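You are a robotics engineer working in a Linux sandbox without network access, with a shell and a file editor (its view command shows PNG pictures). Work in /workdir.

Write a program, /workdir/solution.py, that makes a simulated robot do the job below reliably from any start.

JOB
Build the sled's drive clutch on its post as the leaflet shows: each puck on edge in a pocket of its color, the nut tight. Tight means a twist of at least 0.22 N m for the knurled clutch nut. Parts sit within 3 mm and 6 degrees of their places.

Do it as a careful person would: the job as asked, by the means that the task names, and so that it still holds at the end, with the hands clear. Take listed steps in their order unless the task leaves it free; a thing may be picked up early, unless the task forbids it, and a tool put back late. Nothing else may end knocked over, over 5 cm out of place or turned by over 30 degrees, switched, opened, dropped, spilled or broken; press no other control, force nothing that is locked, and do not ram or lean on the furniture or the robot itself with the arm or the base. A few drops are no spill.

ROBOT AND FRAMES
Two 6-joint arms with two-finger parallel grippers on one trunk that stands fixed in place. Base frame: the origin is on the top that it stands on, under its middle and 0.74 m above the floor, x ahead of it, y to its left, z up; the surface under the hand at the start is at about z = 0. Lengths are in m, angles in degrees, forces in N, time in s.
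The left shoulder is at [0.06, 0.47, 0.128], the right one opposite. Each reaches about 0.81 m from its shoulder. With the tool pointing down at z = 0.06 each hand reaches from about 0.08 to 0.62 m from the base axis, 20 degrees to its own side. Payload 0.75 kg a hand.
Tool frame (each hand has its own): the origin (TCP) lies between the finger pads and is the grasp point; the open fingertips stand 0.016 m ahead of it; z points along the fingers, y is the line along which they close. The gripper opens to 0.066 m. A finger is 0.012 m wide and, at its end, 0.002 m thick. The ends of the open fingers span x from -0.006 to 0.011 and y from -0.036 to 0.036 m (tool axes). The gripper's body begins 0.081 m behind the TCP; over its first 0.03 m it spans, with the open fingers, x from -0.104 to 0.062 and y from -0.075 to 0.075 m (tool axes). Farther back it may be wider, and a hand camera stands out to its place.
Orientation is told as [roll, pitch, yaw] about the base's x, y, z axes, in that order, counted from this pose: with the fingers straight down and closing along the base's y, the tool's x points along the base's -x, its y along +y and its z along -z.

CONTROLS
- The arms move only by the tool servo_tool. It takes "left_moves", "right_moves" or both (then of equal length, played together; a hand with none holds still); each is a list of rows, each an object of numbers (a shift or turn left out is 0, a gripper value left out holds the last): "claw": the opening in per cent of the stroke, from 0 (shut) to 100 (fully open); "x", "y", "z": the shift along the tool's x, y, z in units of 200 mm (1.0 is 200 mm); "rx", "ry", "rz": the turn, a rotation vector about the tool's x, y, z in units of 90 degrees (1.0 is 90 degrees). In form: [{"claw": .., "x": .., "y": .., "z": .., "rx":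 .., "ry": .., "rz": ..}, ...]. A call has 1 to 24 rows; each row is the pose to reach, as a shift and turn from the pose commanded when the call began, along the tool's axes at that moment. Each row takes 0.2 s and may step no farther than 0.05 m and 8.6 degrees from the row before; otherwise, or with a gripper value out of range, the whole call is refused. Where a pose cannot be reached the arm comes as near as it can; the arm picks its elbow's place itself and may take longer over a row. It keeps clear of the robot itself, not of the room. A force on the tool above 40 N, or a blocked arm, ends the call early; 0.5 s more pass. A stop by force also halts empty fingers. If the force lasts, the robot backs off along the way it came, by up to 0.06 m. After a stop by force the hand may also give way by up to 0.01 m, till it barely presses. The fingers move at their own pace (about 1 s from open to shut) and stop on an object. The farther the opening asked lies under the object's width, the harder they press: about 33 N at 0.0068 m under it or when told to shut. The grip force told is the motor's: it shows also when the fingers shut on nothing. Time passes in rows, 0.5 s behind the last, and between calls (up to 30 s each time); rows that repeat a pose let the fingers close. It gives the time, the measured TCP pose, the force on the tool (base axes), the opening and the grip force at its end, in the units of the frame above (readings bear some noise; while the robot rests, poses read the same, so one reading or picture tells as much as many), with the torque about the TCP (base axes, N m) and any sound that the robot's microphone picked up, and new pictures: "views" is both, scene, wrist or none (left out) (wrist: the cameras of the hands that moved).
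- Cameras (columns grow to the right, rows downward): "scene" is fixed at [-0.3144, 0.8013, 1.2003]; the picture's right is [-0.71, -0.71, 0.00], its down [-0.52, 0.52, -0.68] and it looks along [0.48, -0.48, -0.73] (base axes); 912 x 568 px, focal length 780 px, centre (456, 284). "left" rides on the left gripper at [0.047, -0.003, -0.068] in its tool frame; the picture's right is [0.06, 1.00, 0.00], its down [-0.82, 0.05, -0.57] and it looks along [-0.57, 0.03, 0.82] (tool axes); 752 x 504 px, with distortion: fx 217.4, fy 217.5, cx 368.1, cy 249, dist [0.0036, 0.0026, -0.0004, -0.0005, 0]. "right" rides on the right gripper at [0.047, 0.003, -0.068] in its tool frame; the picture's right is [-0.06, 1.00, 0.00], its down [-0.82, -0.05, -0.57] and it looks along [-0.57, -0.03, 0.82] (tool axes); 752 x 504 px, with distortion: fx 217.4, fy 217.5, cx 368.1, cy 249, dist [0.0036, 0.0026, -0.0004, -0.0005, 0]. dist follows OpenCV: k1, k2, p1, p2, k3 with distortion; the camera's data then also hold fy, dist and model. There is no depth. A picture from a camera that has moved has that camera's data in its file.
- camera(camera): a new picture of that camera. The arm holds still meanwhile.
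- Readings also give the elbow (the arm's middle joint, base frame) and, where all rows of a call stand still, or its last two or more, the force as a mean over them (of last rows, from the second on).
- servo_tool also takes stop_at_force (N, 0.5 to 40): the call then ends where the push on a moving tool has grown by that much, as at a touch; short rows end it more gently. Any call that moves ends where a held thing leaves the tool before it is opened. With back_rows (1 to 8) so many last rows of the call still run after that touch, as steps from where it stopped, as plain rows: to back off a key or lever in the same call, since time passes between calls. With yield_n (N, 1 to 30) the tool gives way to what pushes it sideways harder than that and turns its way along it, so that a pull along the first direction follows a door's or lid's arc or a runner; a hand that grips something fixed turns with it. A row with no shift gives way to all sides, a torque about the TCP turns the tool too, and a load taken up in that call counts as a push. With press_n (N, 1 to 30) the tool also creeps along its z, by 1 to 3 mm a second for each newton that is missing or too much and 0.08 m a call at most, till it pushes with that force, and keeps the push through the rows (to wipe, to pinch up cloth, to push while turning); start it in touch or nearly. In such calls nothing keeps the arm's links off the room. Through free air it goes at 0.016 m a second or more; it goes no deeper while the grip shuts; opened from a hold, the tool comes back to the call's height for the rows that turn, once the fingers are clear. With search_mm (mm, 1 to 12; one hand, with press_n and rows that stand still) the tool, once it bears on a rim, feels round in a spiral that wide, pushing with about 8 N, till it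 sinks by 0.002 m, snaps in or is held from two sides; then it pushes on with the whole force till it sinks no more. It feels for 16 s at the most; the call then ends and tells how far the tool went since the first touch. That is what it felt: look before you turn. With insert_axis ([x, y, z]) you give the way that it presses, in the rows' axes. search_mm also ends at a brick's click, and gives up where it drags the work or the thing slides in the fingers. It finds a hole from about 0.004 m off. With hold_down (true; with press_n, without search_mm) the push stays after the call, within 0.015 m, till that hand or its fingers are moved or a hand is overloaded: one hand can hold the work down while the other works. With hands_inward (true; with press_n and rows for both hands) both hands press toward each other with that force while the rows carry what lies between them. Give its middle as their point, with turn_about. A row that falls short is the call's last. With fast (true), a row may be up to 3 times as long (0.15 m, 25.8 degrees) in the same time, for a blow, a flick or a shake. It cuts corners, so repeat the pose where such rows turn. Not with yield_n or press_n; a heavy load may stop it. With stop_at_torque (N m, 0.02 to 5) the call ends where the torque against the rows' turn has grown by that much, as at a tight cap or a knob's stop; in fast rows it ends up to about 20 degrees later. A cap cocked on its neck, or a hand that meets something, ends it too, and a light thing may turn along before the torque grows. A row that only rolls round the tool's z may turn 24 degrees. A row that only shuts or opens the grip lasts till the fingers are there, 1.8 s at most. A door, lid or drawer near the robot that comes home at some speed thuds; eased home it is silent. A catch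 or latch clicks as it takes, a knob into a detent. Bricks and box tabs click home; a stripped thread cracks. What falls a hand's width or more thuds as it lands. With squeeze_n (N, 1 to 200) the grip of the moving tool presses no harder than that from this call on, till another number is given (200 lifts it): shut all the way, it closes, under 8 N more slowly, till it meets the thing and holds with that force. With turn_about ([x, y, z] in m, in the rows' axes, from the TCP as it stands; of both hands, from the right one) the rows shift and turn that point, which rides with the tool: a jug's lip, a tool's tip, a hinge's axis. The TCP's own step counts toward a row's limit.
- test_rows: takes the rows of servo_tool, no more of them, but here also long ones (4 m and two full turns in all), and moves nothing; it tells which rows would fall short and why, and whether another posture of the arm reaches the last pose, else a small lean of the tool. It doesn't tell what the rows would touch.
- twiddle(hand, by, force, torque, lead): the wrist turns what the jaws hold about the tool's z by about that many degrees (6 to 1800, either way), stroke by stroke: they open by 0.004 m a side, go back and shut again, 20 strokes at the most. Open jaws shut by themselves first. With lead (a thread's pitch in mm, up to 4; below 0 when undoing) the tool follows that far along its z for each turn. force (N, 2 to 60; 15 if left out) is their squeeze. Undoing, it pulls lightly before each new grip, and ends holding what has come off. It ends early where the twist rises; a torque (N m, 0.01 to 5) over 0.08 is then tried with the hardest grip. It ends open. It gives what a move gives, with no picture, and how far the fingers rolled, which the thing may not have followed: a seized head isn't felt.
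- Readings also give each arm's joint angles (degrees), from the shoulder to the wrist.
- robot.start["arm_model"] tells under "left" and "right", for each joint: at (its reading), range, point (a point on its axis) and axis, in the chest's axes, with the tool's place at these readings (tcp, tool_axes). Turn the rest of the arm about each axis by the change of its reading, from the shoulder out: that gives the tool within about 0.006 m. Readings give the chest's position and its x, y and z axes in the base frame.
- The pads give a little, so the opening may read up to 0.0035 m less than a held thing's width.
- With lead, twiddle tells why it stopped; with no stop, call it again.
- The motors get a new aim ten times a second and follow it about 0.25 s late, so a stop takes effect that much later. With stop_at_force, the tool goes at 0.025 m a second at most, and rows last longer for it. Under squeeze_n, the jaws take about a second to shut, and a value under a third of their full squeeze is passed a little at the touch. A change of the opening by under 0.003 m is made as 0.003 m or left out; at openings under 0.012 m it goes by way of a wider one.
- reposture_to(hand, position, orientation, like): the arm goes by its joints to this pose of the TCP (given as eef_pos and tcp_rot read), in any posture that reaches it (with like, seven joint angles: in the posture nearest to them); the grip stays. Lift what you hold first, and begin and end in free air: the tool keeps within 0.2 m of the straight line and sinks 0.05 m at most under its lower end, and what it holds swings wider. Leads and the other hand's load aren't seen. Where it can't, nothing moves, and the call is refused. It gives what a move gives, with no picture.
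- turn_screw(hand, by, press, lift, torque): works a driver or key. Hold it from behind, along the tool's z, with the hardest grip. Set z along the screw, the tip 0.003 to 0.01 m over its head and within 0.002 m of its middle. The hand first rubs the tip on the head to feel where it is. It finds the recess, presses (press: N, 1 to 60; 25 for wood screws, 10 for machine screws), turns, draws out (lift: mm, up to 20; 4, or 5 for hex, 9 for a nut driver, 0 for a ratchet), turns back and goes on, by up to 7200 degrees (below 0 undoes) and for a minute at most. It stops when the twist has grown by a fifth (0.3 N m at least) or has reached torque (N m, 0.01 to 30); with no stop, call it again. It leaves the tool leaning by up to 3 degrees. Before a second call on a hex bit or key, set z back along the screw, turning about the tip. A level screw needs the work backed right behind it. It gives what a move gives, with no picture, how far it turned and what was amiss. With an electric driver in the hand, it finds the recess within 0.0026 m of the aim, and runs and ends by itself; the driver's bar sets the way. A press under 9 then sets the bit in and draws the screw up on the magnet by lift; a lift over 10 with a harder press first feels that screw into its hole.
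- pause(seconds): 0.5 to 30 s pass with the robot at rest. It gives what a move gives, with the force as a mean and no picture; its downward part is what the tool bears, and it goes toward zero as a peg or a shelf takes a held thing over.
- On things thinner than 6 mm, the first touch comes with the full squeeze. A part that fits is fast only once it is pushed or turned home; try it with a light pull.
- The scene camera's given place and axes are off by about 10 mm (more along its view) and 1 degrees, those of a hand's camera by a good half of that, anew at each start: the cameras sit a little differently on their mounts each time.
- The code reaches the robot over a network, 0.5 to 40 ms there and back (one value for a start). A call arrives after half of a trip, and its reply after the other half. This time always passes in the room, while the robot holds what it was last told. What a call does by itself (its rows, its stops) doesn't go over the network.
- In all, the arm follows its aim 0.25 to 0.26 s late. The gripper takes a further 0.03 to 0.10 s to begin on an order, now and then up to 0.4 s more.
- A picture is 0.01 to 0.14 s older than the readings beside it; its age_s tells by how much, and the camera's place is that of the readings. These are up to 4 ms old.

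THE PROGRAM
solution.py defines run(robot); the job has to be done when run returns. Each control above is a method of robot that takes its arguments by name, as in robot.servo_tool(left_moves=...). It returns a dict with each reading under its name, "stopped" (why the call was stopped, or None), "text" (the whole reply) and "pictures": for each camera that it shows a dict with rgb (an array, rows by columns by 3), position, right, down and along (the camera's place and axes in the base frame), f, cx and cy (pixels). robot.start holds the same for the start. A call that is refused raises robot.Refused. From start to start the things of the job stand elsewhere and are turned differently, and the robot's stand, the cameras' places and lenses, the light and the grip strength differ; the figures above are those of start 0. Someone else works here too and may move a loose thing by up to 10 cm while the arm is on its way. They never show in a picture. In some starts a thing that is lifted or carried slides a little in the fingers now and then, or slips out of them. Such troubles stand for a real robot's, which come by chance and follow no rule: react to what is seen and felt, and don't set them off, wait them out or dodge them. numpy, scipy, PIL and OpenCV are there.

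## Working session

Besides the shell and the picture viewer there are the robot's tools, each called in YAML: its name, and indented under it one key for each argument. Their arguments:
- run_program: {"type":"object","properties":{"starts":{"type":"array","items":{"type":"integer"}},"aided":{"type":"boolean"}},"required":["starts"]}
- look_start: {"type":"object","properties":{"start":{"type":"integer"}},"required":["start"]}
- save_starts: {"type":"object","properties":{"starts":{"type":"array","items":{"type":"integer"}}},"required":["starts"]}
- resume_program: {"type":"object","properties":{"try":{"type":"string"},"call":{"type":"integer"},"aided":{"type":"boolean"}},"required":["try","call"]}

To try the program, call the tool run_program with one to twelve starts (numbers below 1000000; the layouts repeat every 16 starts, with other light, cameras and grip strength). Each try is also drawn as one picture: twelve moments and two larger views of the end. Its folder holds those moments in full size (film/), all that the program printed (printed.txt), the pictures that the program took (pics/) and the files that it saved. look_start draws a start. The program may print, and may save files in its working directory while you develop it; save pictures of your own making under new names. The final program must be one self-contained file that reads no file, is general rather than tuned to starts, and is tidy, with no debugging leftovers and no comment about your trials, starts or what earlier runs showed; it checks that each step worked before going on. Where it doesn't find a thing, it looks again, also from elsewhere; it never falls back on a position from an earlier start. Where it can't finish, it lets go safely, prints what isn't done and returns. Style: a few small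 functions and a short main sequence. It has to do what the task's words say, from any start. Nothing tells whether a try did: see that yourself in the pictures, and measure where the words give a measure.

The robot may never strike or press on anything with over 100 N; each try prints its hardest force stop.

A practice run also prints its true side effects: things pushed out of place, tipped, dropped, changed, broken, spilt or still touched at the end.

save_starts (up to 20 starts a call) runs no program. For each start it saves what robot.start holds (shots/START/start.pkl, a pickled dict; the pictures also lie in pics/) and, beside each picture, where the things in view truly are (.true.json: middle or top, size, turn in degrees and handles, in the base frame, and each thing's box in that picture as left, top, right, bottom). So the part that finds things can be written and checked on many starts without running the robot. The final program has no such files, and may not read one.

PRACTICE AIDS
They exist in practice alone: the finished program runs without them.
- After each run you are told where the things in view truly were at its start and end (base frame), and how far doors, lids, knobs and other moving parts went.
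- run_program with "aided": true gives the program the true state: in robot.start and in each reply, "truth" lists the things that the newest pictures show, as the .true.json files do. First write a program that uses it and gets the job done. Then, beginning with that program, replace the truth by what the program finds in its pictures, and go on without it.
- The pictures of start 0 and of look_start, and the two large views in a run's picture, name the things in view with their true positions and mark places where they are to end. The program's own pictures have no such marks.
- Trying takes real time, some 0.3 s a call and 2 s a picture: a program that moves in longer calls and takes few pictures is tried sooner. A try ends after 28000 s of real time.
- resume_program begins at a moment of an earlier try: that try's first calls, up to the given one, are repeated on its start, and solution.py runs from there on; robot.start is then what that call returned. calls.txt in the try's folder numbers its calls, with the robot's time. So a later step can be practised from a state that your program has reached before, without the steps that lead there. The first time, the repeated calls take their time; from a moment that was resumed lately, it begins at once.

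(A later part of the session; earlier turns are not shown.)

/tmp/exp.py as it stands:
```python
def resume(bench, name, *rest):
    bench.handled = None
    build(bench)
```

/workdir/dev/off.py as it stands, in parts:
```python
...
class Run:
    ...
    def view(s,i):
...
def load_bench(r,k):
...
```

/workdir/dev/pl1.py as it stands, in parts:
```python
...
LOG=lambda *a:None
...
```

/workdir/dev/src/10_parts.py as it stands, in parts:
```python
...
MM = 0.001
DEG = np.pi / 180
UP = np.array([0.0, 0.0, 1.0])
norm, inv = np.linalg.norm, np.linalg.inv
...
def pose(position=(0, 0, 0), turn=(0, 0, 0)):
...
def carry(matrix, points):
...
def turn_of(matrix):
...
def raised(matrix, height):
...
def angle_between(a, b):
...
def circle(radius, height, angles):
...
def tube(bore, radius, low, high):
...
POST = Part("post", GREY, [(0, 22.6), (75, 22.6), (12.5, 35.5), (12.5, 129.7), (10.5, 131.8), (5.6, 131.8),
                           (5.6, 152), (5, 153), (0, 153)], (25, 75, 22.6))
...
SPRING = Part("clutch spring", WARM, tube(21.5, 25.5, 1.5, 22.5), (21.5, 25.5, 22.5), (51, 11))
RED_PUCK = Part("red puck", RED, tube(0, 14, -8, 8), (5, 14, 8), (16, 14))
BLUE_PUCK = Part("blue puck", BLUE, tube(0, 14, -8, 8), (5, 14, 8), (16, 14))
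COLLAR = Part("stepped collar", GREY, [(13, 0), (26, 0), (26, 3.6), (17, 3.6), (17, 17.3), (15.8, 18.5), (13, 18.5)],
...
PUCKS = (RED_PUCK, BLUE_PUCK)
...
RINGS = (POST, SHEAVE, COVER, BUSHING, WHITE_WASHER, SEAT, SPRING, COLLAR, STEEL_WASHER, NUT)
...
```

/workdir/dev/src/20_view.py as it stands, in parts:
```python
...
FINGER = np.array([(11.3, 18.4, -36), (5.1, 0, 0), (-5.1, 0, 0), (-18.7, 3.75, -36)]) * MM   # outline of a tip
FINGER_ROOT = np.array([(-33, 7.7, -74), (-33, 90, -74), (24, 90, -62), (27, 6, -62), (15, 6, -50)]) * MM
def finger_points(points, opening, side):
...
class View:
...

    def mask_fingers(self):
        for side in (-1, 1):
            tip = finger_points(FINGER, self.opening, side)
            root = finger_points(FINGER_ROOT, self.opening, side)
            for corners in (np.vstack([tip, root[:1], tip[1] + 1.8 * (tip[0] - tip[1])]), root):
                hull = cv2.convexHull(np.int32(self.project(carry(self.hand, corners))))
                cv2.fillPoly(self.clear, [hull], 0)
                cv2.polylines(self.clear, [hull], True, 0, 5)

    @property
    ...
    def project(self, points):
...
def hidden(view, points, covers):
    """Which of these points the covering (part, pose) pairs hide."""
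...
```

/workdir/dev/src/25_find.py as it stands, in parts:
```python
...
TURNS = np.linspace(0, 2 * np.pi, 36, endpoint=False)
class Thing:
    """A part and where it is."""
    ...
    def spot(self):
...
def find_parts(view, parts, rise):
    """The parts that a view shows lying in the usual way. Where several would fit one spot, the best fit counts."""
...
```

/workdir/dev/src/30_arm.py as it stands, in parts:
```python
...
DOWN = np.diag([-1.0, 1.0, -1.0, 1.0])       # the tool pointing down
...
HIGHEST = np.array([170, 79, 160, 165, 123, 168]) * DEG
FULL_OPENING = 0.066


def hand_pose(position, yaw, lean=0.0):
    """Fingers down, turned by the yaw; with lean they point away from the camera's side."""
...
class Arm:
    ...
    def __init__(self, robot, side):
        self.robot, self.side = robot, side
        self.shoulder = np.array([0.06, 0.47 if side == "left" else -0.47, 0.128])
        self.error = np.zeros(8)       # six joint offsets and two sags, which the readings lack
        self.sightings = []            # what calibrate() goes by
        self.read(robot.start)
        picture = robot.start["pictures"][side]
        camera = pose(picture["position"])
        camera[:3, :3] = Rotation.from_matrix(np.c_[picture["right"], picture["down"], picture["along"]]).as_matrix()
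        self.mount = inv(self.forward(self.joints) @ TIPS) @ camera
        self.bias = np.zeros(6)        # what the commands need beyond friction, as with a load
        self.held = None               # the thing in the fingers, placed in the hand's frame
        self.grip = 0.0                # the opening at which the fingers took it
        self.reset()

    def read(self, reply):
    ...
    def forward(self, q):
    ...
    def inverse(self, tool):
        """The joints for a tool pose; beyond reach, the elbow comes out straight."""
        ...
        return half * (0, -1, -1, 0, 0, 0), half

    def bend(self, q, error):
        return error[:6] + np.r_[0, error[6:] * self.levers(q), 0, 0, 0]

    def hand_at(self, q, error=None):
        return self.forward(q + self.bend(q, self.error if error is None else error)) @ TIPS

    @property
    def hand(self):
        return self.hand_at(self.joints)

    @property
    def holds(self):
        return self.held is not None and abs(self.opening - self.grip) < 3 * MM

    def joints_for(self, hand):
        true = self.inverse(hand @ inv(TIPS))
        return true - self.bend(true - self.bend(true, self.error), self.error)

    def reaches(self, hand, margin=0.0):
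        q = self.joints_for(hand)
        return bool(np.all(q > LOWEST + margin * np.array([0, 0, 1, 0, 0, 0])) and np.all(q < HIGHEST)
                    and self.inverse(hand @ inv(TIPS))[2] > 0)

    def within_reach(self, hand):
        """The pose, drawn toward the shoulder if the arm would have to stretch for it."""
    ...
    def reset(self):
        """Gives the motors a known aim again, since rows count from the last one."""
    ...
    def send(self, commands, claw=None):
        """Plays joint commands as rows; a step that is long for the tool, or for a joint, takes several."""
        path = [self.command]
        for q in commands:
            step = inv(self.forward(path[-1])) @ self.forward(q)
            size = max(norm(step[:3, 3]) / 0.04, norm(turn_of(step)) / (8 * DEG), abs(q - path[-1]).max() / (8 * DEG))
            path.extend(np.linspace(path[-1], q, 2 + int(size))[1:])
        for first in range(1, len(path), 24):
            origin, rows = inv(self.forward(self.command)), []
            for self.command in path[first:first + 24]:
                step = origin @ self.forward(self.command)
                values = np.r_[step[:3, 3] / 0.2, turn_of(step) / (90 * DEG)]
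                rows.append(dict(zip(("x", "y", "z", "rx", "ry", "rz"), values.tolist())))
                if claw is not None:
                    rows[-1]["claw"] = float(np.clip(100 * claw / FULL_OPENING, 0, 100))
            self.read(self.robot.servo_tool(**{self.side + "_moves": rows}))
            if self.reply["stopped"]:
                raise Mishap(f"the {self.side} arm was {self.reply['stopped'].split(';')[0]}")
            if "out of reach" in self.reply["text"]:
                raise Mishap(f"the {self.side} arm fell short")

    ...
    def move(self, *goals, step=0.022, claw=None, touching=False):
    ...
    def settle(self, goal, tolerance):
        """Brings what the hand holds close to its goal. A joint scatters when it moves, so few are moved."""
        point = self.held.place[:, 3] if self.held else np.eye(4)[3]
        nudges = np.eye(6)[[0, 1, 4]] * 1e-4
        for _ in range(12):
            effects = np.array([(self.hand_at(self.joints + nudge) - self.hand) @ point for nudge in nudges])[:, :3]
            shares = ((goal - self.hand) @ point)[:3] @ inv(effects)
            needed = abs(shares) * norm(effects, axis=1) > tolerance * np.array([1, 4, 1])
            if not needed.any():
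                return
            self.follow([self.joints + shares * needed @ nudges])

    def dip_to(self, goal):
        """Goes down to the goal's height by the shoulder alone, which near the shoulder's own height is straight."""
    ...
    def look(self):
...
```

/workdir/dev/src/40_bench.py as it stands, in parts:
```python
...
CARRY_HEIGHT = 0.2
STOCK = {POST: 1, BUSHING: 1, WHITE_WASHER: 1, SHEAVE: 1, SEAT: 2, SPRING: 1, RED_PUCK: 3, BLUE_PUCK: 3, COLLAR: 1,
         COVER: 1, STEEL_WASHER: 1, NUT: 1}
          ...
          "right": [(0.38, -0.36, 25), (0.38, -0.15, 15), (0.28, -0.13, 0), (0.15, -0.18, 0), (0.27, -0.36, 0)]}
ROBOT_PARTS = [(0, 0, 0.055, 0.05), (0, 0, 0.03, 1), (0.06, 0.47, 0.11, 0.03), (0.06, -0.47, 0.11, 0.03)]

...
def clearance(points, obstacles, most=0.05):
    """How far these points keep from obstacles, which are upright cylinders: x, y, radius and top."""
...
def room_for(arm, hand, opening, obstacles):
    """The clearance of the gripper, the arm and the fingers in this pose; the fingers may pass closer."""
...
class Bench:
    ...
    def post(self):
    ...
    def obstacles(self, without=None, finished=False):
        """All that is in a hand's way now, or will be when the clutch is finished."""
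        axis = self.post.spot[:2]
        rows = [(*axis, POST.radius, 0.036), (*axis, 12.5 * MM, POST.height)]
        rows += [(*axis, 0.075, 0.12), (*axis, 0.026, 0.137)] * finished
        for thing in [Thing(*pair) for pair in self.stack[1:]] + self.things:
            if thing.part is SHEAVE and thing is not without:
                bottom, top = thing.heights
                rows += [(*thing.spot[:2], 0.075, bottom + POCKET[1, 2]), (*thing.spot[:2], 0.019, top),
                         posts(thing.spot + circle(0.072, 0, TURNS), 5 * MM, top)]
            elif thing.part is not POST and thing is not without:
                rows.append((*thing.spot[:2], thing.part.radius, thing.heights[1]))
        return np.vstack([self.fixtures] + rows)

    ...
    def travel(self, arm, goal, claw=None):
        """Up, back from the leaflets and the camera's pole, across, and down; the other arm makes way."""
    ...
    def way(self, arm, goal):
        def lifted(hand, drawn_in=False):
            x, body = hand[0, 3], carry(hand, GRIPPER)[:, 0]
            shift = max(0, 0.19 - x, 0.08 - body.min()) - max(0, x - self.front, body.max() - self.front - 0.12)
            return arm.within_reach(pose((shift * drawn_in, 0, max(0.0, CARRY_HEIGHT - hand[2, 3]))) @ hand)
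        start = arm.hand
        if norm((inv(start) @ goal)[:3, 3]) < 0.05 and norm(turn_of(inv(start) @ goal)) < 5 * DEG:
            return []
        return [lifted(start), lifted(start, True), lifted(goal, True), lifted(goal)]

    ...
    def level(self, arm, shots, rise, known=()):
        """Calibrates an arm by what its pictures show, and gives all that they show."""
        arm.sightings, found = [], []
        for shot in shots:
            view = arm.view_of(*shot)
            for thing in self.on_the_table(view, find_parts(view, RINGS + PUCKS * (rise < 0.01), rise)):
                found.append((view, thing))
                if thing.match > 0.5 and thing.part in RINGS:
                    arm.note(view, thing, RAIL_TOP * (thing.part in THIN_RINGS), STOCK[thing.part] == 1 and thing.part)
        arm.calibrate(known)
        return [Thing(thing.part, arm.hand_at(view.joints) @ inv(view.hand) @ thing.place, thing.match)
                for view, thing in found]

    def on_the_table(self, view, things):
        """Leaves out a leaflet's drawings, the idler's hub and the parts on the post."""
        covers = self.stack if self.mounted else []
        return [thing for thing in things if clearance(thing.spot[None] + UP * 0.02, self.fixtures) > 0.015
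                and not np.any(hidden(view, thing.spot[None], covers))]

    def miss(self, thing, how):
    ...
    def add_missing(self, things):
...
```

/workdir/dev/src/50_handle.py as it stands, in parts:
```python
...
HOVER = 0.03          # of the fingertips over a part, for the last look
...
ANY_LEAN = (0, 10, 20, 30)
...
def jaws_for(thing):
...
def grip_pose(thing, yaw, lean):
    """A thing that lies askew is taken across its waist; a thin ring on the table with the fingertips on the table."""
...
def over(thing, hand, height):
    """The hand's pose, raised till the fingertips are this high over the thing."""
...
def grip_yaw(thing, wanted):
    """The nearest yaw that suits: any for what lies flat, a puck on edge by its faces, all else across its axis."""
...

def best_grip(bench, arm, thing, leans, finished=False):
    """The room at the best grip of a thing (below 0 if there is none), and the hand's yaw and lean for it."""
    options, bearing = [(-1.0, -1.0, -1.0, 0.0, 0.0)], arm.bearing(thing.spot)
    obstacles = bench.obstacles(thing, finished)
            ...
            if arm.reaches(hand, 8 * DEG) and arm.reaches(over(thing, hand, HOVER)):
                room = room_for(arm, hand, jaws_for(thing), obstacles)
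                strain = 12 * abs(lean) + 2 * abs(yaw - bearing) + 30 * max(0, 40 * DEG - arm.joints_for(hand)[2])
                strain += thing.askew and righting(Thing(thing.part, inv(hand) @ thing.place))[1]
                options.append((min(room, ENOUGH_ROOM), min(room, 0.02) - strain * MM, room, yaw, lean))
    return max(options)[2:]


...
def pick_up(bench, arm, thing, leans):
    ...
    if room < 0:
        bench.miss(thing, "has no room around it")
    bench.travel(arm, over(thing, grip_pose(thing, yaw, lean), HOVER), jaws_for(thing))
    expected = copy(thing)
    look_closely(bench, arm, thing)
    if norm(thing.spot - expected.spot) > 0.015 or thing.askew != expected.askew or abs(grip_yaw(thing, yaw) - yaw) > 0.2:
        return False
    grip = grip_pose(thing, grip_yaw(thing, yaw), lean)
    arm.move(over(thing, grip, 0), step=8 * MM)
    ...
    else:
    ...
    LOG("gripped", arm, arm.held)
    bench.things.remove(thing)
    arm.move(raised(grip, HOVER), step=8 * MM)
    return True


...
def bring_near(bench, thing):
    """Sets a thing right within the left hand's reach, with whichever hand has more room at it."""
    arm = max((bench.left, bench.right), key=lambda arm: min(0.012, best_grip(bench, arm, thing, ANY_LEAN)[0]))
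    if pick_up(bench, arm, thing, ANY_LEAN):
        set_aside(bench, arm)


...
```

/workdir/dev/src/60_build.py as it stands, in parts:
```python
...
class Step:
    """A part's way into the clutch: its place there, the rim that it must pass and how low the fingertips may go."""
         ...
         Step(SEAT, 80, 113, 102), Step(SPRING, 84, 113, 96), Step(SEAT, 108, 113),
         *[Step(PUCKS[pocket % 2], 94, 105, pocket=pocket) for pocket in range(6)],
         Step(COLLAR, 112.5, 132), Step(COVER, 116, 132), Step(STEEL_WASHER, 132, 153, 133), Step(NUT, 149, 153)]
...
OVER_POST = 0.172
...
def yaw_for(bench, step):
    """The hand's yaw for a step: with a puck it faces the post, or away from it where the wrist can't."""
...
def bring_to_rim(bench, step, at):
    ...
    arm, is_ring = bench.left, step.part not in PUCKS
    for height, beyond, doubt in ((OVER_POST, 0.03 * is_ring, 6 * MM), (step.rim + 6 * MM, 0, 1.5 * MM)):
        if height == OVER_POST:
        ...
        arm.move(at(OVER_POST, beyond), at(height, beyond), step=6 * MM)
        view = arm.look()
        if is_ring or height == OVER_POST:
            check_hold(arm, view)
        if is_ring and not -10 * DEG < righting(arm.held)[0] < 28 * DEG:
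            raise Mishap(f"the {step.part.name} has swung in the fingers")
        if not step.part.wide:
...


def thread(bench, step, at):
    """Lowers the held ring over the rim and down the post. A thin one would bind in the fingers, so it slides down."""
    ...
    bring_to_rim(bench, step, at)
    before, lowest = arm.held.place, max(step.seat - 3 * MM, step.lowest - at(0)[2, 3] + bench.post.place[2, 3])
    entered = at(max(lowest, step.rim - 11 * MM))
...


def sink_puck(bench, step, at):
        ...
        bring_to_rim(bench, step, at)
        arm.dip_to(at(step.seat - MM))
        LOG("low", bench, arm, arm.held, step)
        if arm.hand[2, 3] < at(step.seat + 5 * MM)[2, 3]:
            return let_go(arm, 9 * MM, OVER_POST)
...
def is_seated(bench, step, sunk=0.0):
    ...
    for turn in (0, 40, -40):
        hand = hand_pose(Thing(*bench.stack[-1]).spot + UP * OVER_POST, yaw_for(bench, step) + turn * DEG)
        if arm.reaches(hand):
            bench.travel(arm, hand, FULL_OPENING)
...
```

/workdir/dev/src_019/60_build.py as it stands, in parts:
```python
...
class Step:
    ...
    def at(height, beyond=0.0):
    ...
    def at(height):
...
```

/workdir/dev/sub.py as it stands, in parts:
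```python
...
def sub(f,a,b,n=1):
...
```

```bash
cd /workdir/dev; cat > t1.py <<'E'
from off import *
r=Run('/workdir/runs/039_start109')
b=load_bench(r,2);arm=b.left
# replay commands
def tool(rep):
    t=pose(rep['left_eef_pos']);t[:3,:3]=Rotation.from_euler('xyz',rep['left_tcp_rot'],degrees=True).as_matrix();return t@DOWN
cmd=None
for n,(name,kw,rep) in enumerate(r.log,1):
    if name=='reposture_to' and kw['hand']=='left':
        t=pose(kw['position']);t[:3,:3]=Rotation.from_euler('xyz',kw['orientation'],degrees=True).as_matrix();cmd=t@DOWN
    if name=='servo_tool' and 'left_moves' in kw:
        Q=[]
        for row in kw['left_moves']:
            c=cmd@pose(np.array([row[k] for k in 'xyz'])*.2,np.array([row[k] for k in ('rx','ry','rz')])*90*DEG);Q.append(arm.inverse(c)/DEG)
        cmd=c
        if n in(131,133,160,186,187,188):
            print(n,rep['stopped'],rep['time']-r.log[n-2][2]['time']);print(np.array(Q)[:,[1,2,4]].T);print('read',arm.inverse(tool(rep))/DEG,rep['left_joint angles'])
E
python t1.py; grep -l "blocked" ../runs/*/dev.txt; grep -h "blocked" ../runs/03[2-9]*/dev.txt | grep '!!' | cut -c1-120
```

```text
131 None 2.099999999999966
[[ 53.66  51.16  50.96  50.96  50.96  50.96  52.11]
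 [ 12.17  12.17  12.17  12.17  12.17  12.17  12.55]
 [114.06 113.44 113.21 113.21 113.21 113.21 113.41]]
read [-61.25  53.89  13.31   0.76 113.21  -0.55] [61.3, 42.9, 0.0, 24.2, -0.8, 113.5, 0.5]
../runs/022_start15/dev.txt
../runs/039_start109/dev.txt
   !! 133 servo_tool stopped in row 7 (left hand): the arm was blocked; the commanded pose is now the measured one []
   !! 160 servo_tool stopped in row 6 (left hand): the arm was blocked; the commanded pose is now the measured one []Traceback (most recent call last):
  File "/workdir/dev/t1.py", line 17, in <module>
    print(n,rep['stopped'],rep['time']-r.log[n-2][2]['time']);print(np.array(Q)[:,[1,2,4]].T);print('read',arm.inverse(tool(rep))/DEG,rep['left_joint angles'])
                                       ~~~~~~~~~~~~~^^^^^^^^
KeyError: 'time'
```

```bash
cd /workdir/dev; sed -i "s/rep\['time'\]-r.log\[n-2\]\[2\]\['time'\]/rep['time']/" t1.py; python t1.py
```

```text
131 None 294.7
[[ 53.66  51.16  50.96  50.96  50.96  50.96  52.11]
 [ 12.17  12.17  12.17  12.17  12.17  12.17  12.55]
 [114.06 113.44 113.21 113.21 113.21 113.21 113.41]]
read [-61.25  53.89  13.31   0.76 113.21  -0.55] [61.3, 42.9, 0.0, 24.2, -0.8, 113.5, 0.5]
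133 stopped in row 7 (left hand): the arm was blocked; the commanded pose is now the measured one 296.6
[[ 48.11  45.87  43.97  42.27  41.76  41.31  40.94  40.62  40.35  40.13  40.13  40.13  41.23]
 [ 18.24  22.51  26.11  29.28  31.3   33.18  34.94  36.59  38.14  39.61  39.61  39.61  39.23]
 [110.77 108.83 107.25 105.88 104.38 102.94 101.56 100.23  98.95  97.7   97.7   97.7   97.9 ]]
read [-61.47  49.58  31.52   0.92 104.82  -0.83] [61.5, 38.4, 0.0, 42.6, -0.9, 105.0, 0.7]
160 stopped in row 6 (left hand): the arm was blocked; the commanded pose is now the measured one 342.9
[[ 47.34  44.58  42.19  41.64  41.18  40.78  40.45  40.16  39.93  39.93  39.93  41.03]
 [ 20.32  25.    28.9   30.99  32.91  34.71  36.39  37.98  39.48  39.48  39.48  39.1 ]
 [110.13 107.91 106.09 104.56 103.1  101.7  100.36  99.06  97.79  97.79  97.79  97.99]]
read [-61.43  49.74  31.62   0.94 104.75  -0.59] [61.5, 38.5, 0.0, 42.8, -1.0, 104.8, 0.6]
187 None 390.1
[[ 47.17  44.59  42.34  41.8   41.35  40.96  40.64  40.36  40.13  40.13  40.13  41.23]
 [ 20.46  24.93  28.7   30.76  32.66  34.44  36.11  37.68  39.16  39.16  39.16  38.78]
 [109.54 107.56 105.93 104.41 102.96 101.57 100.23  98.94  97.68  97.68  97.68  97.88]]
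read [-61.34  43.82  39.7    0.8   97.78  -0.43] [61.3, 32.7, 0.0, 50.8, -0.8, 97.9, 0.4]
```

```bash
cd /workdir/dev; cat pl1.py; cat sub.py; cat dry.py; cat drop.sh; ls; ls ../runs | tail -30
```

```text
from off import *
from det4 import lay
import time
LOG=lambda *a:None
P={p.name:p for p in STOCK}
def bench_true(s):
    b=Bench.__new__(Bench);b.left,b.right=fake_arm('left'),fake_arm('right');b.mounted=[]
    d=pickle.load(open(f'/tmp/bench{s}.pkl','rb'));b.fixtures=d['fixtures'];b.wood=d['wood'];b.front=d['front']
    b.things=[Thing(P[n],pl,m) for n,pl,m in d['things']];b.left.error,b.right.error=d['err']
    if s==12: b.things.append(Thing(COLLAR,pose((.678,-.33,0))))
    b.find_rail()
    return b
if __name__=='__main__':
  for s in (0,1,3,4,6,7,8,9,11,12,13,14)[int(sys.argv[1])::2]:
    b=bench_true(s);t0=time.time();o=[]
    for t in sorted(b.things,key=lambda t:(list(STOCK).index(t.part),-t.spot[1])):
        if t.part is POST: continue
        fin=t.part not in (BUSHING,WHITE_WASHER,SHEAVE);g=best_grip(b,b.left,t,leans_for(t.part),fin)
        txt='%s:L%d,%d,%d'%(t.part.name.split()[0][:2]+t.part.name.split()[-1][:2],g[0]*1000,g[1]/DEG,g[2]/DEG)
        if g[0]<ENOUGH_ROOM:
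            arm=max((b.left,b.right),key=lambda a:min(.012,best_grip(b,a,t,ANY_LEAN,fin)[0]));g=best_grip(b,arm,t,ANY_LEAN,fin)
            txt=txt.split(':')[0]+':>%s%d,%d,%d'%(arm.side[0],g[0]*1000,g[1]/DEG,g[2]/DEG)
            if g[0]<ENOUGH_ROOM: txt+='!!!'
            else:
                held=Thing(t.part,inv(grip_pose(t,g[1],g[2]))@t.place)
                try: arm.held=held;arm.opening=t.width;h=free_spot(b,arm);txt+='@%d,%d'%tuple(h[:2,3]*1000)
                except Trouble: txt+='@NONE'
        o.append(txt)
    print(s,round(time.time()-t0),'rail %d'%(b.rail/DEG),' '.join(o),flush=True)
import os
S='/workdir/dev/src/'
P,V,F,A,N,H,B=[S+n for n in '10_parts.py 20_view.py 25_find.py 30_arm.py 40_bench.py 50_handle.py 60_build.py'.split()]
W='/workdir/dev/wrap.py'
def sub(f,a,b,n=1):
    s=open(f).read(); assert a in s,(f,a); open(f,'w').write(s.replace(a,b,n))
"""dry run of travels: row sizes and joint ranges"""
from off import *
worst=dict(step=0,turn=0,over=-9,rows=0,n=0)
class Rob:
    def __init__(s,arm): s.arm=arm
    def servo_tool(s,**k):
        last=np.eye(4)
        for row in list(k.values())[0]:
            T=pose(np.array([row[k] for k in 'xyz'])*.2,np.array([row[k] for k in('rx','ry','rz')])*np.pi/2);d=inv(last)@T;last=T
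            worst['step']=max(worst['step'],norm(d[:3,3]));worst['turn']=max(worst['turn'],norm(turn_of(d))/DEG);worst['rows']+=1
        worst['n']+=1;return dict(stopped=None,text='')
def read(self,reply): self.reply=reply;self.joints=self.command-self.friction(self.command)[0]-self.bias
Arm.read=read
def send(self,commands,claw=None):
    for q in commands:
        d=inv(self.forward(self.command))@self.forward(q);self.command=q
        worst['step']=max(worst['step'],norm(d[:3,3]));worst['turn']=max(worst['turn'],norm(turn_of(d))/DEG);worst['over']=max(worst['over'],np.max(q-HIGHEST)/DEG,np.max(LOWEST-q)/DEG);worst['rows']+=1
    worst['n']+=1;self.joints=commands[-1]-self.friction(commands[-1])[0]-self.bias
rng=np.random.default_rng(0)
for d in sys.argv[1:]:
    b=load_bench(Run('/workdir/runs/'+d),0)
    for k in worst: worst[k]=0
    for a in (b.left,b.right): a.robot=Rob(a)
    for t in b.things:
        if t.part is POST: continue
        for arm in (b.left,b.right):
            room,yaw,lean=best_grip(b,arm,t,ANY_LEAN)
            if room<0: continue
            g=grip_pose(t,yaw,lean);b.travel(arm,over(t,g,HOVER));arm.move(g,step=4*MM);arm.move(raised(g,HOVER),step=8*MM)
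            arm.held=Thing(t.part,inv(g)@t.place);arm.opening=t.width
            if t.part not in (SHEAVE,): b.travel(arm,raised(free_spot(b,arm),.025))
            arm.held=None
            b.travel(b.left,hand_pose(b.post.spot+UP*OVER_POST,b.left.bearing(b.post.spot)+rng.uniform(-150,150)*DEG))
    print(d,{k:round(float(x),3) for k,x in worst.items()},flush=True)
#!/bin/bash
# drop.sh RUN FIRST LAST "{step:(height,beyond,side)}"
cd /workdir/dev; (cat exp_drop.py; echo "LAST=$3; DROPS=$4") > /tmp/exp.py; python3 resume.py $1 $2 /tmp/exp.py | cut -c1-12
base0.py
build.sh
ca1.py
cal1.pkl
cal1.py
cal2.pkl
cal2.py
cal3.py
calls.py
col1.py
ctx.sh
det1.pkl
det1.py
det1b.py
det1c.py
det2.py
det3.py
det4.pkl
det4.py
det5.py
det6.py
det7.py
det8.py
dims.py
dims2.py
drop.sh
drops.py
dry.py
ev.py
exp1.py
exp2.py
exp3.py
exp4.py
exp5.py
exp6.py
exp_drop.py
exp_settle.py
exp_side.py
exp_step.py
fing.py
fing2.py
fingV.pkl
fric.py
grip.py
hd1.py
kin0.py
layouts.py
light.py
lk1.py
mont.py
nut1.py
o.pkl
off.py
ph1.py
ph2.py
piv.py
pk1.py
pk2.py
pl1.py
refine.py
resume.py
se1.py
se2.py
sol_022.py
sol_032.py
sol_035.py
sol_036.py
src
src_019
sub.py
t1.py
t10.py
t11.py
t12.py
t2.py
t3.py
t4.py
t5.py
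t6.py
t7.py
t8.py
t9.py
th1.py
vis0.py
wrap.py
028_start8
029_start8
030_start9
031_start9
032_start101
032_start102
032_start103
032_start108
032_start111
032_start96
032_start97
032_start99
033_start97
034_start97
035_start100
035_start104
035_start105
035_start106
035_start107
035_start109
035_start110
035_start98
039_start100
039_start106
039_start107
039_start109
039_start110
039_start2050
039_start2053
039_start98
```

```bash
cd /workdir; for d in runs/032_* runs/035_* runs/039_*; do echo "$d: $(grep MISHAP $d/dev.txt | cut -c10-110 | head -4 | tr '\n' ';')"; done; ls /tmp/bench*.pkl
```

```text
runs/032_start101: 258 the black spring seat has caught on the post;
runs/032_start102: 234 the black spring seat has caught on the post;485 the left arm was stopped in row 7 (left hand): the held thing left the tool;
runs/032_start103: 
runs/032_start108: 117 the white thrust washer has caught on the post;296 the black spring seat has caught on the post;
runs/032_start111: 82 the white thrust washer isn't where it was;
runs/032_start96: 
runs/032_start97: 584 the right arm was stopped in row 7 (right hand): the held thing left the tool;640 the clutch cover isn't where it was;653 the left arm was stopped in row 12 (left hand): the force on the tool passed its limit at 40 N (t;733 the steel washer has caught on the post;
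runs/032_start99: 106 the sliding sheave isn't where it was;
runs/035_start100: 292 the left arm fell short;297 the left arm fell short;301 row 14 steps farther than a row can; nothing moved;306 the left arm fell short;
runs/035_start104: 453 the blue puck isn't where it was;
runs/035_start105: 
runs/035_start106: 125 the white thrust washer has caught on the post;327 the right arm fell short;332 the right arm fell short;337 the right arm fell short;
runs/035_start107: 47 the left arm was stopped in row 5 (left hand): the held thing left the tool;68 the left arm was stopped in row 5 (left hand): the held thing left the tool;106 the left arm fell short;133 row 19 steps farther than a row can; nothing moved;
runs/035_start109: 375 the left arm fell short;379 row 14 steps farther than a row can; nothing moved;384 the left arm fell short;389 the left arm fell short;
runs/035_start110: 130 the sliding sheave isn't where it was;353 the left arm fell short;357 row 13 steps farther than a row can; nothing moved;362 the left arm fell short;
runs/035_start98: 131 the white thrust washer isn't in its place;
runs/039_start100: 150 the black spring seat isn't where it was;
runs/039_start106: 380 the red puck isn't between the fingers;
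runs/039_start107: 537 the steel washer has caught on the post;568 the steel washer has caught on the post;
runs/039_start109: 133 the left arm was stopped in row 7 (left hand): the arm was blocked;160 the left arm was stopped in row 6 (left hand): the arm was blocked;585 the red puck isn't in its place;599 the red puck isn't where it was;
runs/039_start110: 517 the steel washer isn't where it was;529 the left arm fell short;541 the left arm fell short;553 the left arm fell short;
runs/039_start2050: 160 the black spring seat isn't between the fingers;
runs/039_start2053: 315 the blue puck isn't in its place;415 the blue puck isn't where it was;449 the stepped collar isn't where it was;459 the stepped collar isn't where it was;
runs/039_start98: 
/tmp/bench0.pkl
/tmp/bench1.pkl
/tmp/bench11.pkl
/tmp/bench12.pkl
/tmp/bench13.pkl
/tmp/bench14.pkl
/tmp/bench3.pkl
/tmp/bench4.pkl
/tmp/bench6.pkl
/tmp/bench7.pkl
/tmp/bench8.pkl
/tmp/bench9.pkl
```

```bash
cd /workdir; grep -n "MISHAP 315" -B22 -A14 runs/039_start2053/dev.txt | cut -c1-200; grep -n "MISHAP 380" -B8 -A8 runs/039_start106/dev.txt | cut -c1-200;  grep -n "MISHAP 160" -B4 -A8 runs/039_start2050/dev.txt | cut -c1-200
```

```text
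113-  stack #53 [294.7 226.3   0.7] tilt [ 0.3 -0.1] yaw -35.9 m0.56
114-  sighted [-1.6 -0.5] z112.2 tilt [ 0.1 -1.9] TRUE [ 36. -25.] z112 tilt90
115-  settled [-0.2 -0.4] z111.9 tilt [ 0.2 -1.9] call 285
116-  low [-0.7  0. ] z93.8 tilt [ 0.1 -1.6] call 286
117-  stack #54 [294.2 226.7   0.8] tilt [ 0.5 -0.1] yaw -35.7 m0.71
118-  seated #54 red puck [ 0.6  0.3 -0.5] a1 m0.49 TRUE [338 203] z94 tilt90
119-  checkpoint ===== 7 call 291 t 614
120-  seen #55 blue puck [251.5 -98.6  16.3] tilt 91 m0.60 TRUE [255 -97] z19 tilt90
121-  gripped left [-1.4  0.  -2. ] open 15.0 tipz 13.9 lean 30 F31
122-  held #56 shift [ 0.9 -0.1 -4.3] turn [ 1.1 -0.1 -0.4] m0.43 open 15.0
123-  stack #56 [292.8 226.1  -1.5] tilt [-0.8 -0. ] yaw -35.8 m0.58
124-  sighted [ 2.  -0.3] z179.6 tilt [-0.7  2.1] TRUE [44. 20.] z178 tilt90
125-  stack #57 [292.5 225.9  -0.3] tilt [0.1 0.1] yaw -35.7 m0.45
126-  sighted [-0.1 -0.3] z111.3 tilt [-0.7  2.4] TRUE [41. 19.] z111 tilt90
127-  settled [-0.1 -0.3] z111.3 tilt [-0.7  2.4] call 305
128-  low [ 0.  -1.2] z97.0 tilt [-0.8  4.5] call 306
129-  stack #58 [293.1 226.4  -0.1] tilt [0.1 0.1] yaw -38.4 m0.59
130-  seated #58 blue puck [-0.   0.3 -0. ] a6 m0.25 TRUE [342 249] z96 tilt103
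131-  stack #59 [293.7 226.2   0.2] tilt [0.2 0.2] yaw -38.4 m0.60
132-  seated #59 blue puck [1.1 1.4 0.1] a4 m0.39 TRUE [342 249] z96 tilt103
133-  stack #60 [293.  227.1   0. ] tilt [0.2 0.3] yaw -38.6 m0.62
134-  seated #60 blue puck [-0.3 -1.1 -0. ] a4 m0.32 TRUE [342 249] z96 tilt103
135:  MISHAP 315 the blue puck isn't in its place
136-  stack #61 [293.6 226.9  -0.2] tilt [0.1 0.1] yaw -38.5 m0.58
137-  seated #61 blue puck [-0.   1.4  0.1] a9 m0.29 TRUE [342 249] z96 tilt103
138-  stack #62 [293.5 226.2  -0.1] tilt [0.2 0.2] yaw -38.4 m0.62
139-  seated #62 blue puck [1.1 1.5 0.1] a4 m0.40 TRUE [342 249] z96 tilt103
140-  checkpoint ===== 8 call 323 t 680
141-  seen #63 red puck [249.2  44.   18.6] tilt 91 m0.68 TRUE [255  47] z19 tilt90
142-  gripped left [ 1.1  0.  -0.2] open 15.0 tipz 18.4 lean 0 F32
143-  held #64 shift [-0.4 -0.1 -0.6] turn [-0.6 -0.3  0.4] m0.60 open 15.0
144-  stack #64 [294.  225.8   0.2] tilt [0.2 0.3] yaw -38.6 m0.54
145-  sighted [ 0.2 -2.5] z174.7 tilt [0.3 0.6] TRUE [ 4. 46.] z174 tilt90
146-  stack #65 [294.4 225.9   0.2] tilt [ 0.  -0.1] yaw -38.1 m0.49
147-  sighted [ 1.9 -1.5] z112.0 tilt [0.7 1. ] TRUE [ 5. 48.] z111 tilt90
148-  settled [-0.5  0.2] z111.7 tilt [0.9 0.4] call 338
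149-  low [ 0.1 -0.4] z94.3 tilt [0.8 2.9] call 339
150-  stack #66 [307.4 176.4   0.3] tilt [ 0.1 -0.1] yaw -14.9 m0.63
151-  sighted [1.2 1.3] z111.5 tilt [-0.3  0.3] TRUE [-45.  13.] z110 tilt90
152-  settled [ 0.  -0.6] z111.6 tilt [-0.3 -0.2] call 367
153-  low [ 1.  -0.5] z94.8 tilt [-0.4  1.4] call 368
154-  stack #67 [307.2 176.6   0.4] tilt [-0.1 -0.1] yaw -15.1 m0.62
155-  seated #67 blue puck [-1.6  0.  -0.5] a1 m0.58 TRUE [256 192] z94 tilt90
156-  checkpoint ===== 10 call 373 t 794
157-  seen #68 red puck [ 259.1 -110.9   17.3] tilt 61 m0.50 TRUE [255 -99] z19 tilt90
158:  MISHAP 380 the red puck isn't between the fingers
159-  found #69 red puck [ 261.4 -101.    17.7] tilt 89 m0.60 TRUE [255 -99] z19 tilt90
160-  seen #70 red puck [ 261.5 -100.9   17.4] tilt 89 m0.63 TRUE [255 -99] z19 tilt90
161-  gripped left [-1.6  0.  -3.1] open 14.9 tipz 14.0 lean 30 F26
162-  held #71 shift [ 0.8  0.2 -2.8] turn [-0.1  0.  -0.2] m0.47 open 14.9
163-  stack #71 [306.8 177.6   0.1] tilt [0.2 0. ] yaw -14.9 m0.62
164-  sighted [ 1.3 -1.5] z176.9 tilt [-0.2 -0.2] TRUE [-32. -35.] z176 tilt89
165-  stack #72 [306.8 177.5  -0. ] tilt [0.1 0.1] yaw -15.5 m0.53
166-  sighted [-1.5 -0.4] z112.0 tilt [ 0.7 -0.2] TRUE [-31. -32.] z111 tilt89
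54-  stack #33 [302.7 125.3   0.4] tilt [0.1 0.1] yaw 23.9 m0.66
55-  seated #33 sliding sheave [-0.1  0.  -0. ] a0 m0.80 TRUE [300 129] z62 tilt0
56-  checkpoint ===== 3 call 153 t 332
57-  seen #34 black spring seat [464.8 -85.1  14.1] tilt 1 m0.61 TRUE [465 -80] z14 tilt0
58:  MISHAP 160 the black spring seat isn't between the fingers
59-  found #35 black spring seat [468.9 -87.   15.8] tilt 0 m0.63 TRUE [465 -80] z14 tilt0
60-  seen #36 black spring seat [465.  -85.   13.6] tilt 0 m0.62 TRUE [465 -80] z14 tilt0
61-  gripped left [-3.7 -0.  -7.2] open 51.9 tipz 5.5 lean 30 F32
62-  aside left [135.  110.    2.6] got [135.8 107.8   5.5] [ 1.1 -1.2 -0.9]
63-  seen #37 black spring seat [136.4 107.4   1.1] tilt 0 m0.55 TRUE [134 112] z0 tilt0
64-  gripped left [-0.6  0.   0.5] open 52.5 tipz 1.5 lean 0 F32
65-  held #38 shift [-0.  -0.   0.6] turn [ 0.2 -1.8  0. ] m0.58 open 52.5
66-  stack #38 [302.6 125.6   0.4] tilt [0.2 0. ] yaw 24.0 m0.64
```

```bash
cd /workdir/dev; cat > t1.py <<'E'
from sub import *
# masks
sub(V,'''    def mask_fingers(self):
        for side in (-1, 1):
            tip = finger_points(FINGER, self.opening, side)
            root = finger_points(FINGER_ROOT, self.opening, side)
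            for corners in (np.vstack([tip, root[:1], tip[1] + 1.8 * (tip[0] - tip[1])]), root):
                hull = cv2.convexHull(np.int32(self.project(carry(self.hand, corners))))
                cv2.fillPoly(self.clear, [hull], 0)
                cv2.polylines(self.clear, [hull], True, 0, 5)
''','''    def mask(self, corners):
        """Leaves what lies within these corners out of all searches and fits."""
        hull = cv2.convexHull(np.int32(self.project(corners.reshape(-1, 3))))
        cv2.fillPoly(self.clear, [hull], 0)
        cv2.polylines(self.clear, [hull], True, 0, 5)

    def mask_fingers(self):
        for side in (-1, 1):
            tip = finger_points(FINGER, self.opening, side)
            root = finger_points(FINGER_ROOT, self.opening, side)
            self.mask(carry(self.hand, np.vstack([tip, root[:1], tip[1] + 1.8 * (tip[0] - tip[1])])))
            self.mask(carry(self.hand, root))
''')
sub(F,'''    @property
    def heights(self):
        """Of its lowest and its highest point."""
        heights = carry(self.place, circle(*self.part.profile.T[..., None], TURNS))[..., 2]
        return heights.min(), heights.max()
''','''    @property
    def rims(self):
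        return carry(self.place, circle(*self.part.profile.T[..., None], TURNS))

    @property
    def heights(self):
        """Of its lowest and its highest point."""
        heights = self.rims[..., 2]
        return heights.min(), heights.max()
''')
sub(N,'''            for thing in self.on_the_table(view, find_parts(view, RINGS + PUCKS * (rise < 0.01), rise)):''','''            for thing in filter(self.is_on_table, find_parts(view, RINGS + PUCKS * (rise < 0.01), rise)):''')
sub(N,'''    def on_the_table(self, view, things):
        """Leaves out a leaflet's drawings, the idler's hub and the parts on the post."""
        covers = self.stack if self.mounted else []
        return [thing for thing in things if clearance(thing.spot[None] + UP * 0.02, self.fixtures) > 0.015
                and not np.any(hidden(view, thing.spot[None], covers))]
''','''    def is_on_table(self, thing):
        """Not so are a leaflet's drawings and the idler's hub."""
        return clearance(thing.spot[None] + UP * 0.02, self.fixtures[len(ROBOT_PARTS):]) > 0.015
''')
sub(N,'''            view = arm.look()
            self.add_missing(self.on_the_table(view, find_parts(view, RINGS + PUCKS, 9 * MM)))
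''','''            view = arm.look()
            for thing in self.things + self.clutch:
                view.mask(thing.rims)
            self.add_missing(filter(self.is_on_table, find_parts(view, filter(self.lacks, STOCK), 9 * MM)))
''')
sub(N,'''    @property
    def stack(self):
        """The post and all that is on it, as (part, pose) pairs."""
        return [(POST, self.post.place)] + [(thing.part, self.post.place @ thing.place) for thing in self.mounted]
''','''    @property
    def clutch(self):
        """The parts on the post, placed in the base frame."""
        return [Thing(thing.part, self.post.place @ thing.place) for thing in self.mounted]

    @property
    def stack(self):
        """The post and all that is on it, as (part, pose) pairs."""
        return [(thing.part, thing.place) for thing in [self.post] + self.clutch]
''')
sub(N,"for thing in [Thing(*pair) for pair in self.stack[1:]] + self.things:","for thing in self.clutch + self.things:")
sub(B,"hand = hand_pose(Thing(*bench.stack[-1]).spot + UP * OVER_POST, yaw_for(bench, step) + turn * DEG)\n        if arm.reaches(hand):",
 "hand = arm.within_reach(hand_pose(bench.clutch[-1].spot + UP * OVER_POST, yaw_for(bench, step) + turn * DEG))\n        if arm.reaches(hand, -DEG):")
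sub(N,"(0, 0, 0.03, 1)","(0, 0, 0.045, 1)")
# slower descents
sub(N,'''        return [lifted(start), lifted(start, True), lifted(goal, True), lifted(goal)]''','''        descent = [raised(goal, height) for height in np.arange(0.012, CARRY_HEIGHT - goal[2, 3], 0.012)[::-1]]
        return [lifted(start), lifted(start, True), lifted(goal, True), lifted(goal), *descent]''')
# heavy load
sub(A,'''        path = [self.command]
        for q in commands:
            step = inv(self.forward(path[-1])) @ self.forward(q)
            size = max(norm(step[:3, 3]) / 0.04, norm(turn_of(step)) / (8 * DEG), abs(q - path[-1]).max() / (8 * DEG))
''','''        path, strides = [self.command], LOADED_STRIDES if self.held and self.held.part.wide else 8 * DEG
        for q in commands:
            step = inv(self.forward(path[-1])) @ self.forward(q)
            size = max(norm(step[:3, 3]) / 0.04, norm(turn_of(step)) / (8 * DEG), np.max(abs(q - path[-1]) / strides))
''')
sub(A,"FULL_OPENING = 0.066\n","LOADED_STRIDES = np.array([8, 1.2, 3, 8, 8, 8]) * DEG     # per row; the shoulder lifts a heavy part only slowly\nFULL_OPENING = 0.066\n")
sub(B,"((OVER_POST, 0.03 * is_ring, 6 * MM),","((OVER_POST, 0.03 * (is_ring and not step.part.wide), 6 * MM),")
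# failed grips
sub(A,"        self.reset()\n","        self.failed = []               # the poses of grips that came to nothing\n        self.reset()\n")
sub(H,'''                room = room_for(arm, hand, jaws_for(thing), obstacles)
''','''                room = min(0.02, room_for(arm, hand, jaws_for(thing), obstacles)) - 7 * MM * failures(arm, hand)
''')
sub(H,"min(room, 0.02) - strain * MM, room","room - strain * MM, room")
sub(H,'''def best_grip(''','''def failures(arm, hand):
    """How often a grip here has failed before; twice counts one that was turned the same way."""
    return sum(1 + (angle_between(tried[:3, 0], hand[:3, 0]) < 25 * DEG)
               for tried in arm.failed if norm((tried - hand)[:3, 3]) < 0.03)


def best_grip(''')
sub(H,'''    bench.travel(arm, over(thing, grip_pose(thing, yaw, lean), HOVER), jaws_for(thing))
''','''    arm.failed.append(grip_pose(thing, yaw, lean))
    bench.travel(arm, over(thing, arm.failed[-1], HOVER), jaws_for(thing))
''')
sub(H,'''abs(grip_yaw(thing, yaw) - yaw) > 0.2:
        return False''','''abs(grip_yaw(thing, yaw) - yaw) > 0.2:
        arm.failed.pop()
        return False''')
sub(H,'''    bench.things.remove(thing)
    arm.move(raised(grip, HOVER), step=8 * MM)''','''    bench.things.remove(thing)
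    arm.failed.pop()
    arm.move(raised(grip, HOVER), step=8 * MM)''')
sub(H,'''    """Sets a thing right within the left hand's reach, with whichever hand has more room at it."""
    arm = max((bench.left, bench.right), key=lambda arm: min(0.012, best_grip(bench, arm, thing, ANY_LEAN)[0]))
''','''    """Sets a thing right within the left hand's reach, with whichever hand has room and needs to lean the least."""
    def ease(arm):
        room, _, lean = best_grip(bench, arm, thing, ANY_LEAN)
        return min(room, 0.012), -abs(lean)
    arm = max((bench.left, bench.right), key=ease)
''')
sub(B,"range(12):\n        try","range(20):\n        try")
# pucks
sub(P,'RED, tube(0, 14, -8, 8), (5, 14, 8), (16, 14))','RED, tube(0, 14, -8, 8), (5, 14, 8), (16, 12))')
sub(P,'BLUE, tube(0, 14, -8, 8), (5, 14, 8), (16, 14))','BLUE, tube(0, 14, -8, 8), (5, 14, 8), (16, 12))')
sub(B,"Step(PUCKS[pocket % 2], 94, 105, pocket=pocket)","Step(PUCKS[pocket % 2], 94, 105, 93.5, pocket)")
sub(B,'''        arm.dip_to(at(step.seat - MM))
        LOG("low", bench, arm, arm.held, step)
        if arm.hand[2, 3] < at(step.seat + 5 * MM)[2, 3]:''','''        lowest = lowest_height(bench, step, at, MM)
        arm.dip_to(at(lowest))
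        LOG("low", bench, arm, arm.held, step)
        if arm.hand[2, 3] < at(max(lowest + 2 * MM, step.seat + 5 * MM))[2, 3]:''')
sub(B,"before, lowest = arm.held.place, max(step.seat - 3 * MM, step.lowest - at(0)[2, 3] + bench.post.place[2, 3])","before, lowest = arm.held.place, lowest_height(bench, step, at, 3 * MM)")
sub(B,'''def thread(''','''def lowest_height(bench, step, at, overshoot):
    """To which the held part is lowered: to just under its seat, unless the fingertips would meet something first."""
    return max(step.seat - overshoot, step.lowest - at(0)[2, 3] + bench.post.place[2, 3])


def thread(''')
E
python t1.py && sed -i 's/b.mounted=\[\]$/b.mounted=[];b.left.failed=[];b.right.failed=[]/; s/b.fixtures=d\[.fixtures.\];/b.fixtures=d["fixtures"];b.fixtures[:4]=ROBOT_PARTS;/' pl1.py && (python pl1.py 0 > /tmp/a.txt & python pl1.py 1 > /tmp/b.txt; wait; cat /tmp/a.txt /tmp/b.txt)
```

```text
0 6 rail 89 brbu:L20,-47,10 whwa:>l8,-62,20@405,335 slsh:L20,-31,0 blse:>l20,-47,29@405,335 blse:>r20,48,10@120,5 clsp:L8,-57,0 repu:>l3,-2,29!!! repu:L16,1,0 repu:L17,0,29 blpu:L12,0,10 blpu:>r11,0,0@120,5 blpu:>r20,0,0@120,5 stco:>r20,23,0@120,5 clco:L20,9,0 stwa:>r20,72,0@120,5 clnu:L20,-76,0
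3 6 rail 89 brbu:L18,-51,0 whwa:>l12,-62,20@405,335 slsh:L20,-16,0 blse:>l20,-47,29@405,335 blse:>r20,48,10@120,5 clsp:L11,-172,10 repu:L9,0,29 repu:L18,0,0 repu:>r18,1,0@120,5 blpu:L10,4,10 blpu:>r13,1,0@120,5 blpu:>r16,0,0@120,5 stco:>r20,26,0@120,5 clco:L20,7,0 stwa:>r20,73,0@120,5 clnu:>r20,39,0@120,5
6 7 rail -92 brbu:L20,-53,0 whwa:>l20,-58,29@390,305 slsh:L20,35,0 blse:>l19,-53,20@405,335 blse:>l20,-56,29@405,335 clsp:L15,69,0 repu:L8,-1,29 repu:L15,-1,0 repu:L17,-3,29 blpu:L15,0,0 blpu:>r17,1,0@120,5 blpu:>r11,0,0@120,5 stco:L16,-116,20 clco:L8,93,0 stwa:>r20,88,0@120,5 clnu:>r20,45,0@120,5
8 4 rail -89 brbu:L20,-67,0 whwa:>l18,-62,20@420,320 slsh:L20,-3,0 blse:>l20,-47,29@420,320 blse:>r20,48,10@135,-10 clsp:L16,-80,20 repu:L13,1,29 repu:L16,2,0 repu:>r17,0,0@120,5 blpu:L13,3,20 blpu:>r16,1,0@120,5 blpu:>r17,1,0@120,5 stco:L20,-70,0 clco:L20,10,0 stwa:>r20,82,0@135,-10 clnu:L20,-69,0
11 7 rail -90 brbu:L20,-59,0 whwa:>l18,-63,29@375,275 slsh:L20,-52,0 blse:>l20,-57,29@375,275 blse:>r20,70,0@105,-69 clsp:L12,46,0 repu:L10,-2,29 repu:L18,-2,0 repu:>r16,1,0@105,-24 blpu:L10,-1,20 blpu:>r15,1,0@105,-24 blpu:>r20,0,0@105,-24 stco:L14,-10,10 clco:L20,5,0 stwa:>r20,73,0@120,-39 clnu:>r20,39,0@120,-39
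13 11 rail 89 brbu:L20,-100,0 whwa:>r20,61,29@120,-10 slsh:L20,-69,0 blse:>r20,44,20@120,-24 blse:>r20,77,0@120,-39 clsp:>r19,112,29@120,-24 repu:>r11,0,29@120,-10 repu:>r18,0,0@120,-10 repu:>r19,-2,0@120,-10 blpu:>r15,2,0@120,-10 blpu:>r16,-2,0@120,-10 blpu:>r17,0,0@120,-10 stco:>r20,10,0@120,-39 clco:>l7,-101,0!!! stwa:>r19,69,0@120,-39 clnu:>r20,37,0@135,-39
1 9 rail 89 brbu:L18,-89,0 whwa:>l16,-63,29@375,275 slsh:L20,-46,0 blse:>r20,50,20@105,-54 blse:>r20,73,0@120,-54 clsp:L10,-92,10 repu:L10,1,29 repu:>r19,1,0@105,-24 repu:>r6,2,0!!! blpu:>r6,-1,29!!! blpu:>r20,0,0@105,-24 blpu:>r20,0,0@105,-24 stco:>r20,66,0@120,-54 clco:L20,-6,0 stwa:>r18,84,0@120,-54 clnu:>r19,100,29@120,-39
4 6 rail -90 brbu:L15,-103,0 whwa:>l16,-59,29@420,544 slsh:L20,-10,0 blse:>l20,-53,29@420,544 blse:>r20,68,0@105,-69 clsp:L17,-3,0 repu:L10,-2,29 repu:L19,1,0 repu:>r18,0,0@120,-10 blpu:L10,0,29 blpu:>r14,2,0@120,-10 blpu:>r16,0,0@120,-10 stco:L20,-100,0 clco:L20,1,0 stwa:>r19,80,0@120,-39 clnu:>r20,63,0@120,-24
7 6 rail -90 brbu:L20,-59,0 whwa:>r16,63,29@120,5 slsh:L20,23,0 blse:>l20,-48,20@420,380 blse:>l20,-51,29@420,380 clsp:L8,-40,0 repu:L17,4,29 repu:L17,4,0 repu:L13,-2,0 blpu:L17,-2,0 blpu:L15,1,29 blpu:>r11,0,0@120,5 stco:>r20,46,0@120,5 clco:L20,13,0 stwa:>r20,69,0@120,5 clnu:L20,-132,0
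9 7 rail 88 brbu:L20,-107,0 whwa:>r19,69,0@120,-54 slsh:L20,-79,0 blse:>l20,-57,29@345,230 blse:>r20,46,0@120,-54 clsp:L11,-15,20 repu:L12,0,29 repu:L13,0,20 repu:>r15,0,0@105,-24 blpu:>r12,0,0@105,-24 blpu:>r16,2,0@105,-24 blpu:>r13,0,0@105,-24 stco:>r20,31,0@120,-54 clco:L8,0,0 stwa:>r20,57,0@120,-54 clnu:>r20,25,0@120,-39
12 8 rail -91 brbu:L13,9,0 whwa:>r13,71,29@120,50 slsh:L20,-42,0 blse:>r19,46,10@105,-54 blse:>r20,69,0@105,65 clsp:L15,53,0 repu:L12,0,29 repu:>r11,2,0@105,-24 repu:>r18,0,0@105,-24 blpu:>r11,0,0@105,-24 blpu:>r14,4,0@105,-24 blpu:>r14,0,0@105,-24 stco:>r14,-37,29@105,-39 clco:L20,0,0 stwa:>r20,82,0@120,50 clnu:>r20,78,20@120,35
14 5 rail 90 brbu:L20,-64,0 whwa:>l19,-63,29@150,110 slsh:L20,5,0 blse:>l20,-48,29@150,110 blse:>r20,58,10@120,20 clsp:L11,-91,20 repu:>l6,0,29!!! repu:L13,0,0 repu:>r14,1,0@120,5 blpu:L13,0,0 blpu:>r12,1,0@120,5 blpu:>r20,0,0@120,5 stco:L20,45,0 clco:L8,-10,0 stwa:>r19,72,0@120,5 clnu:>l15,0,29@150,110
```

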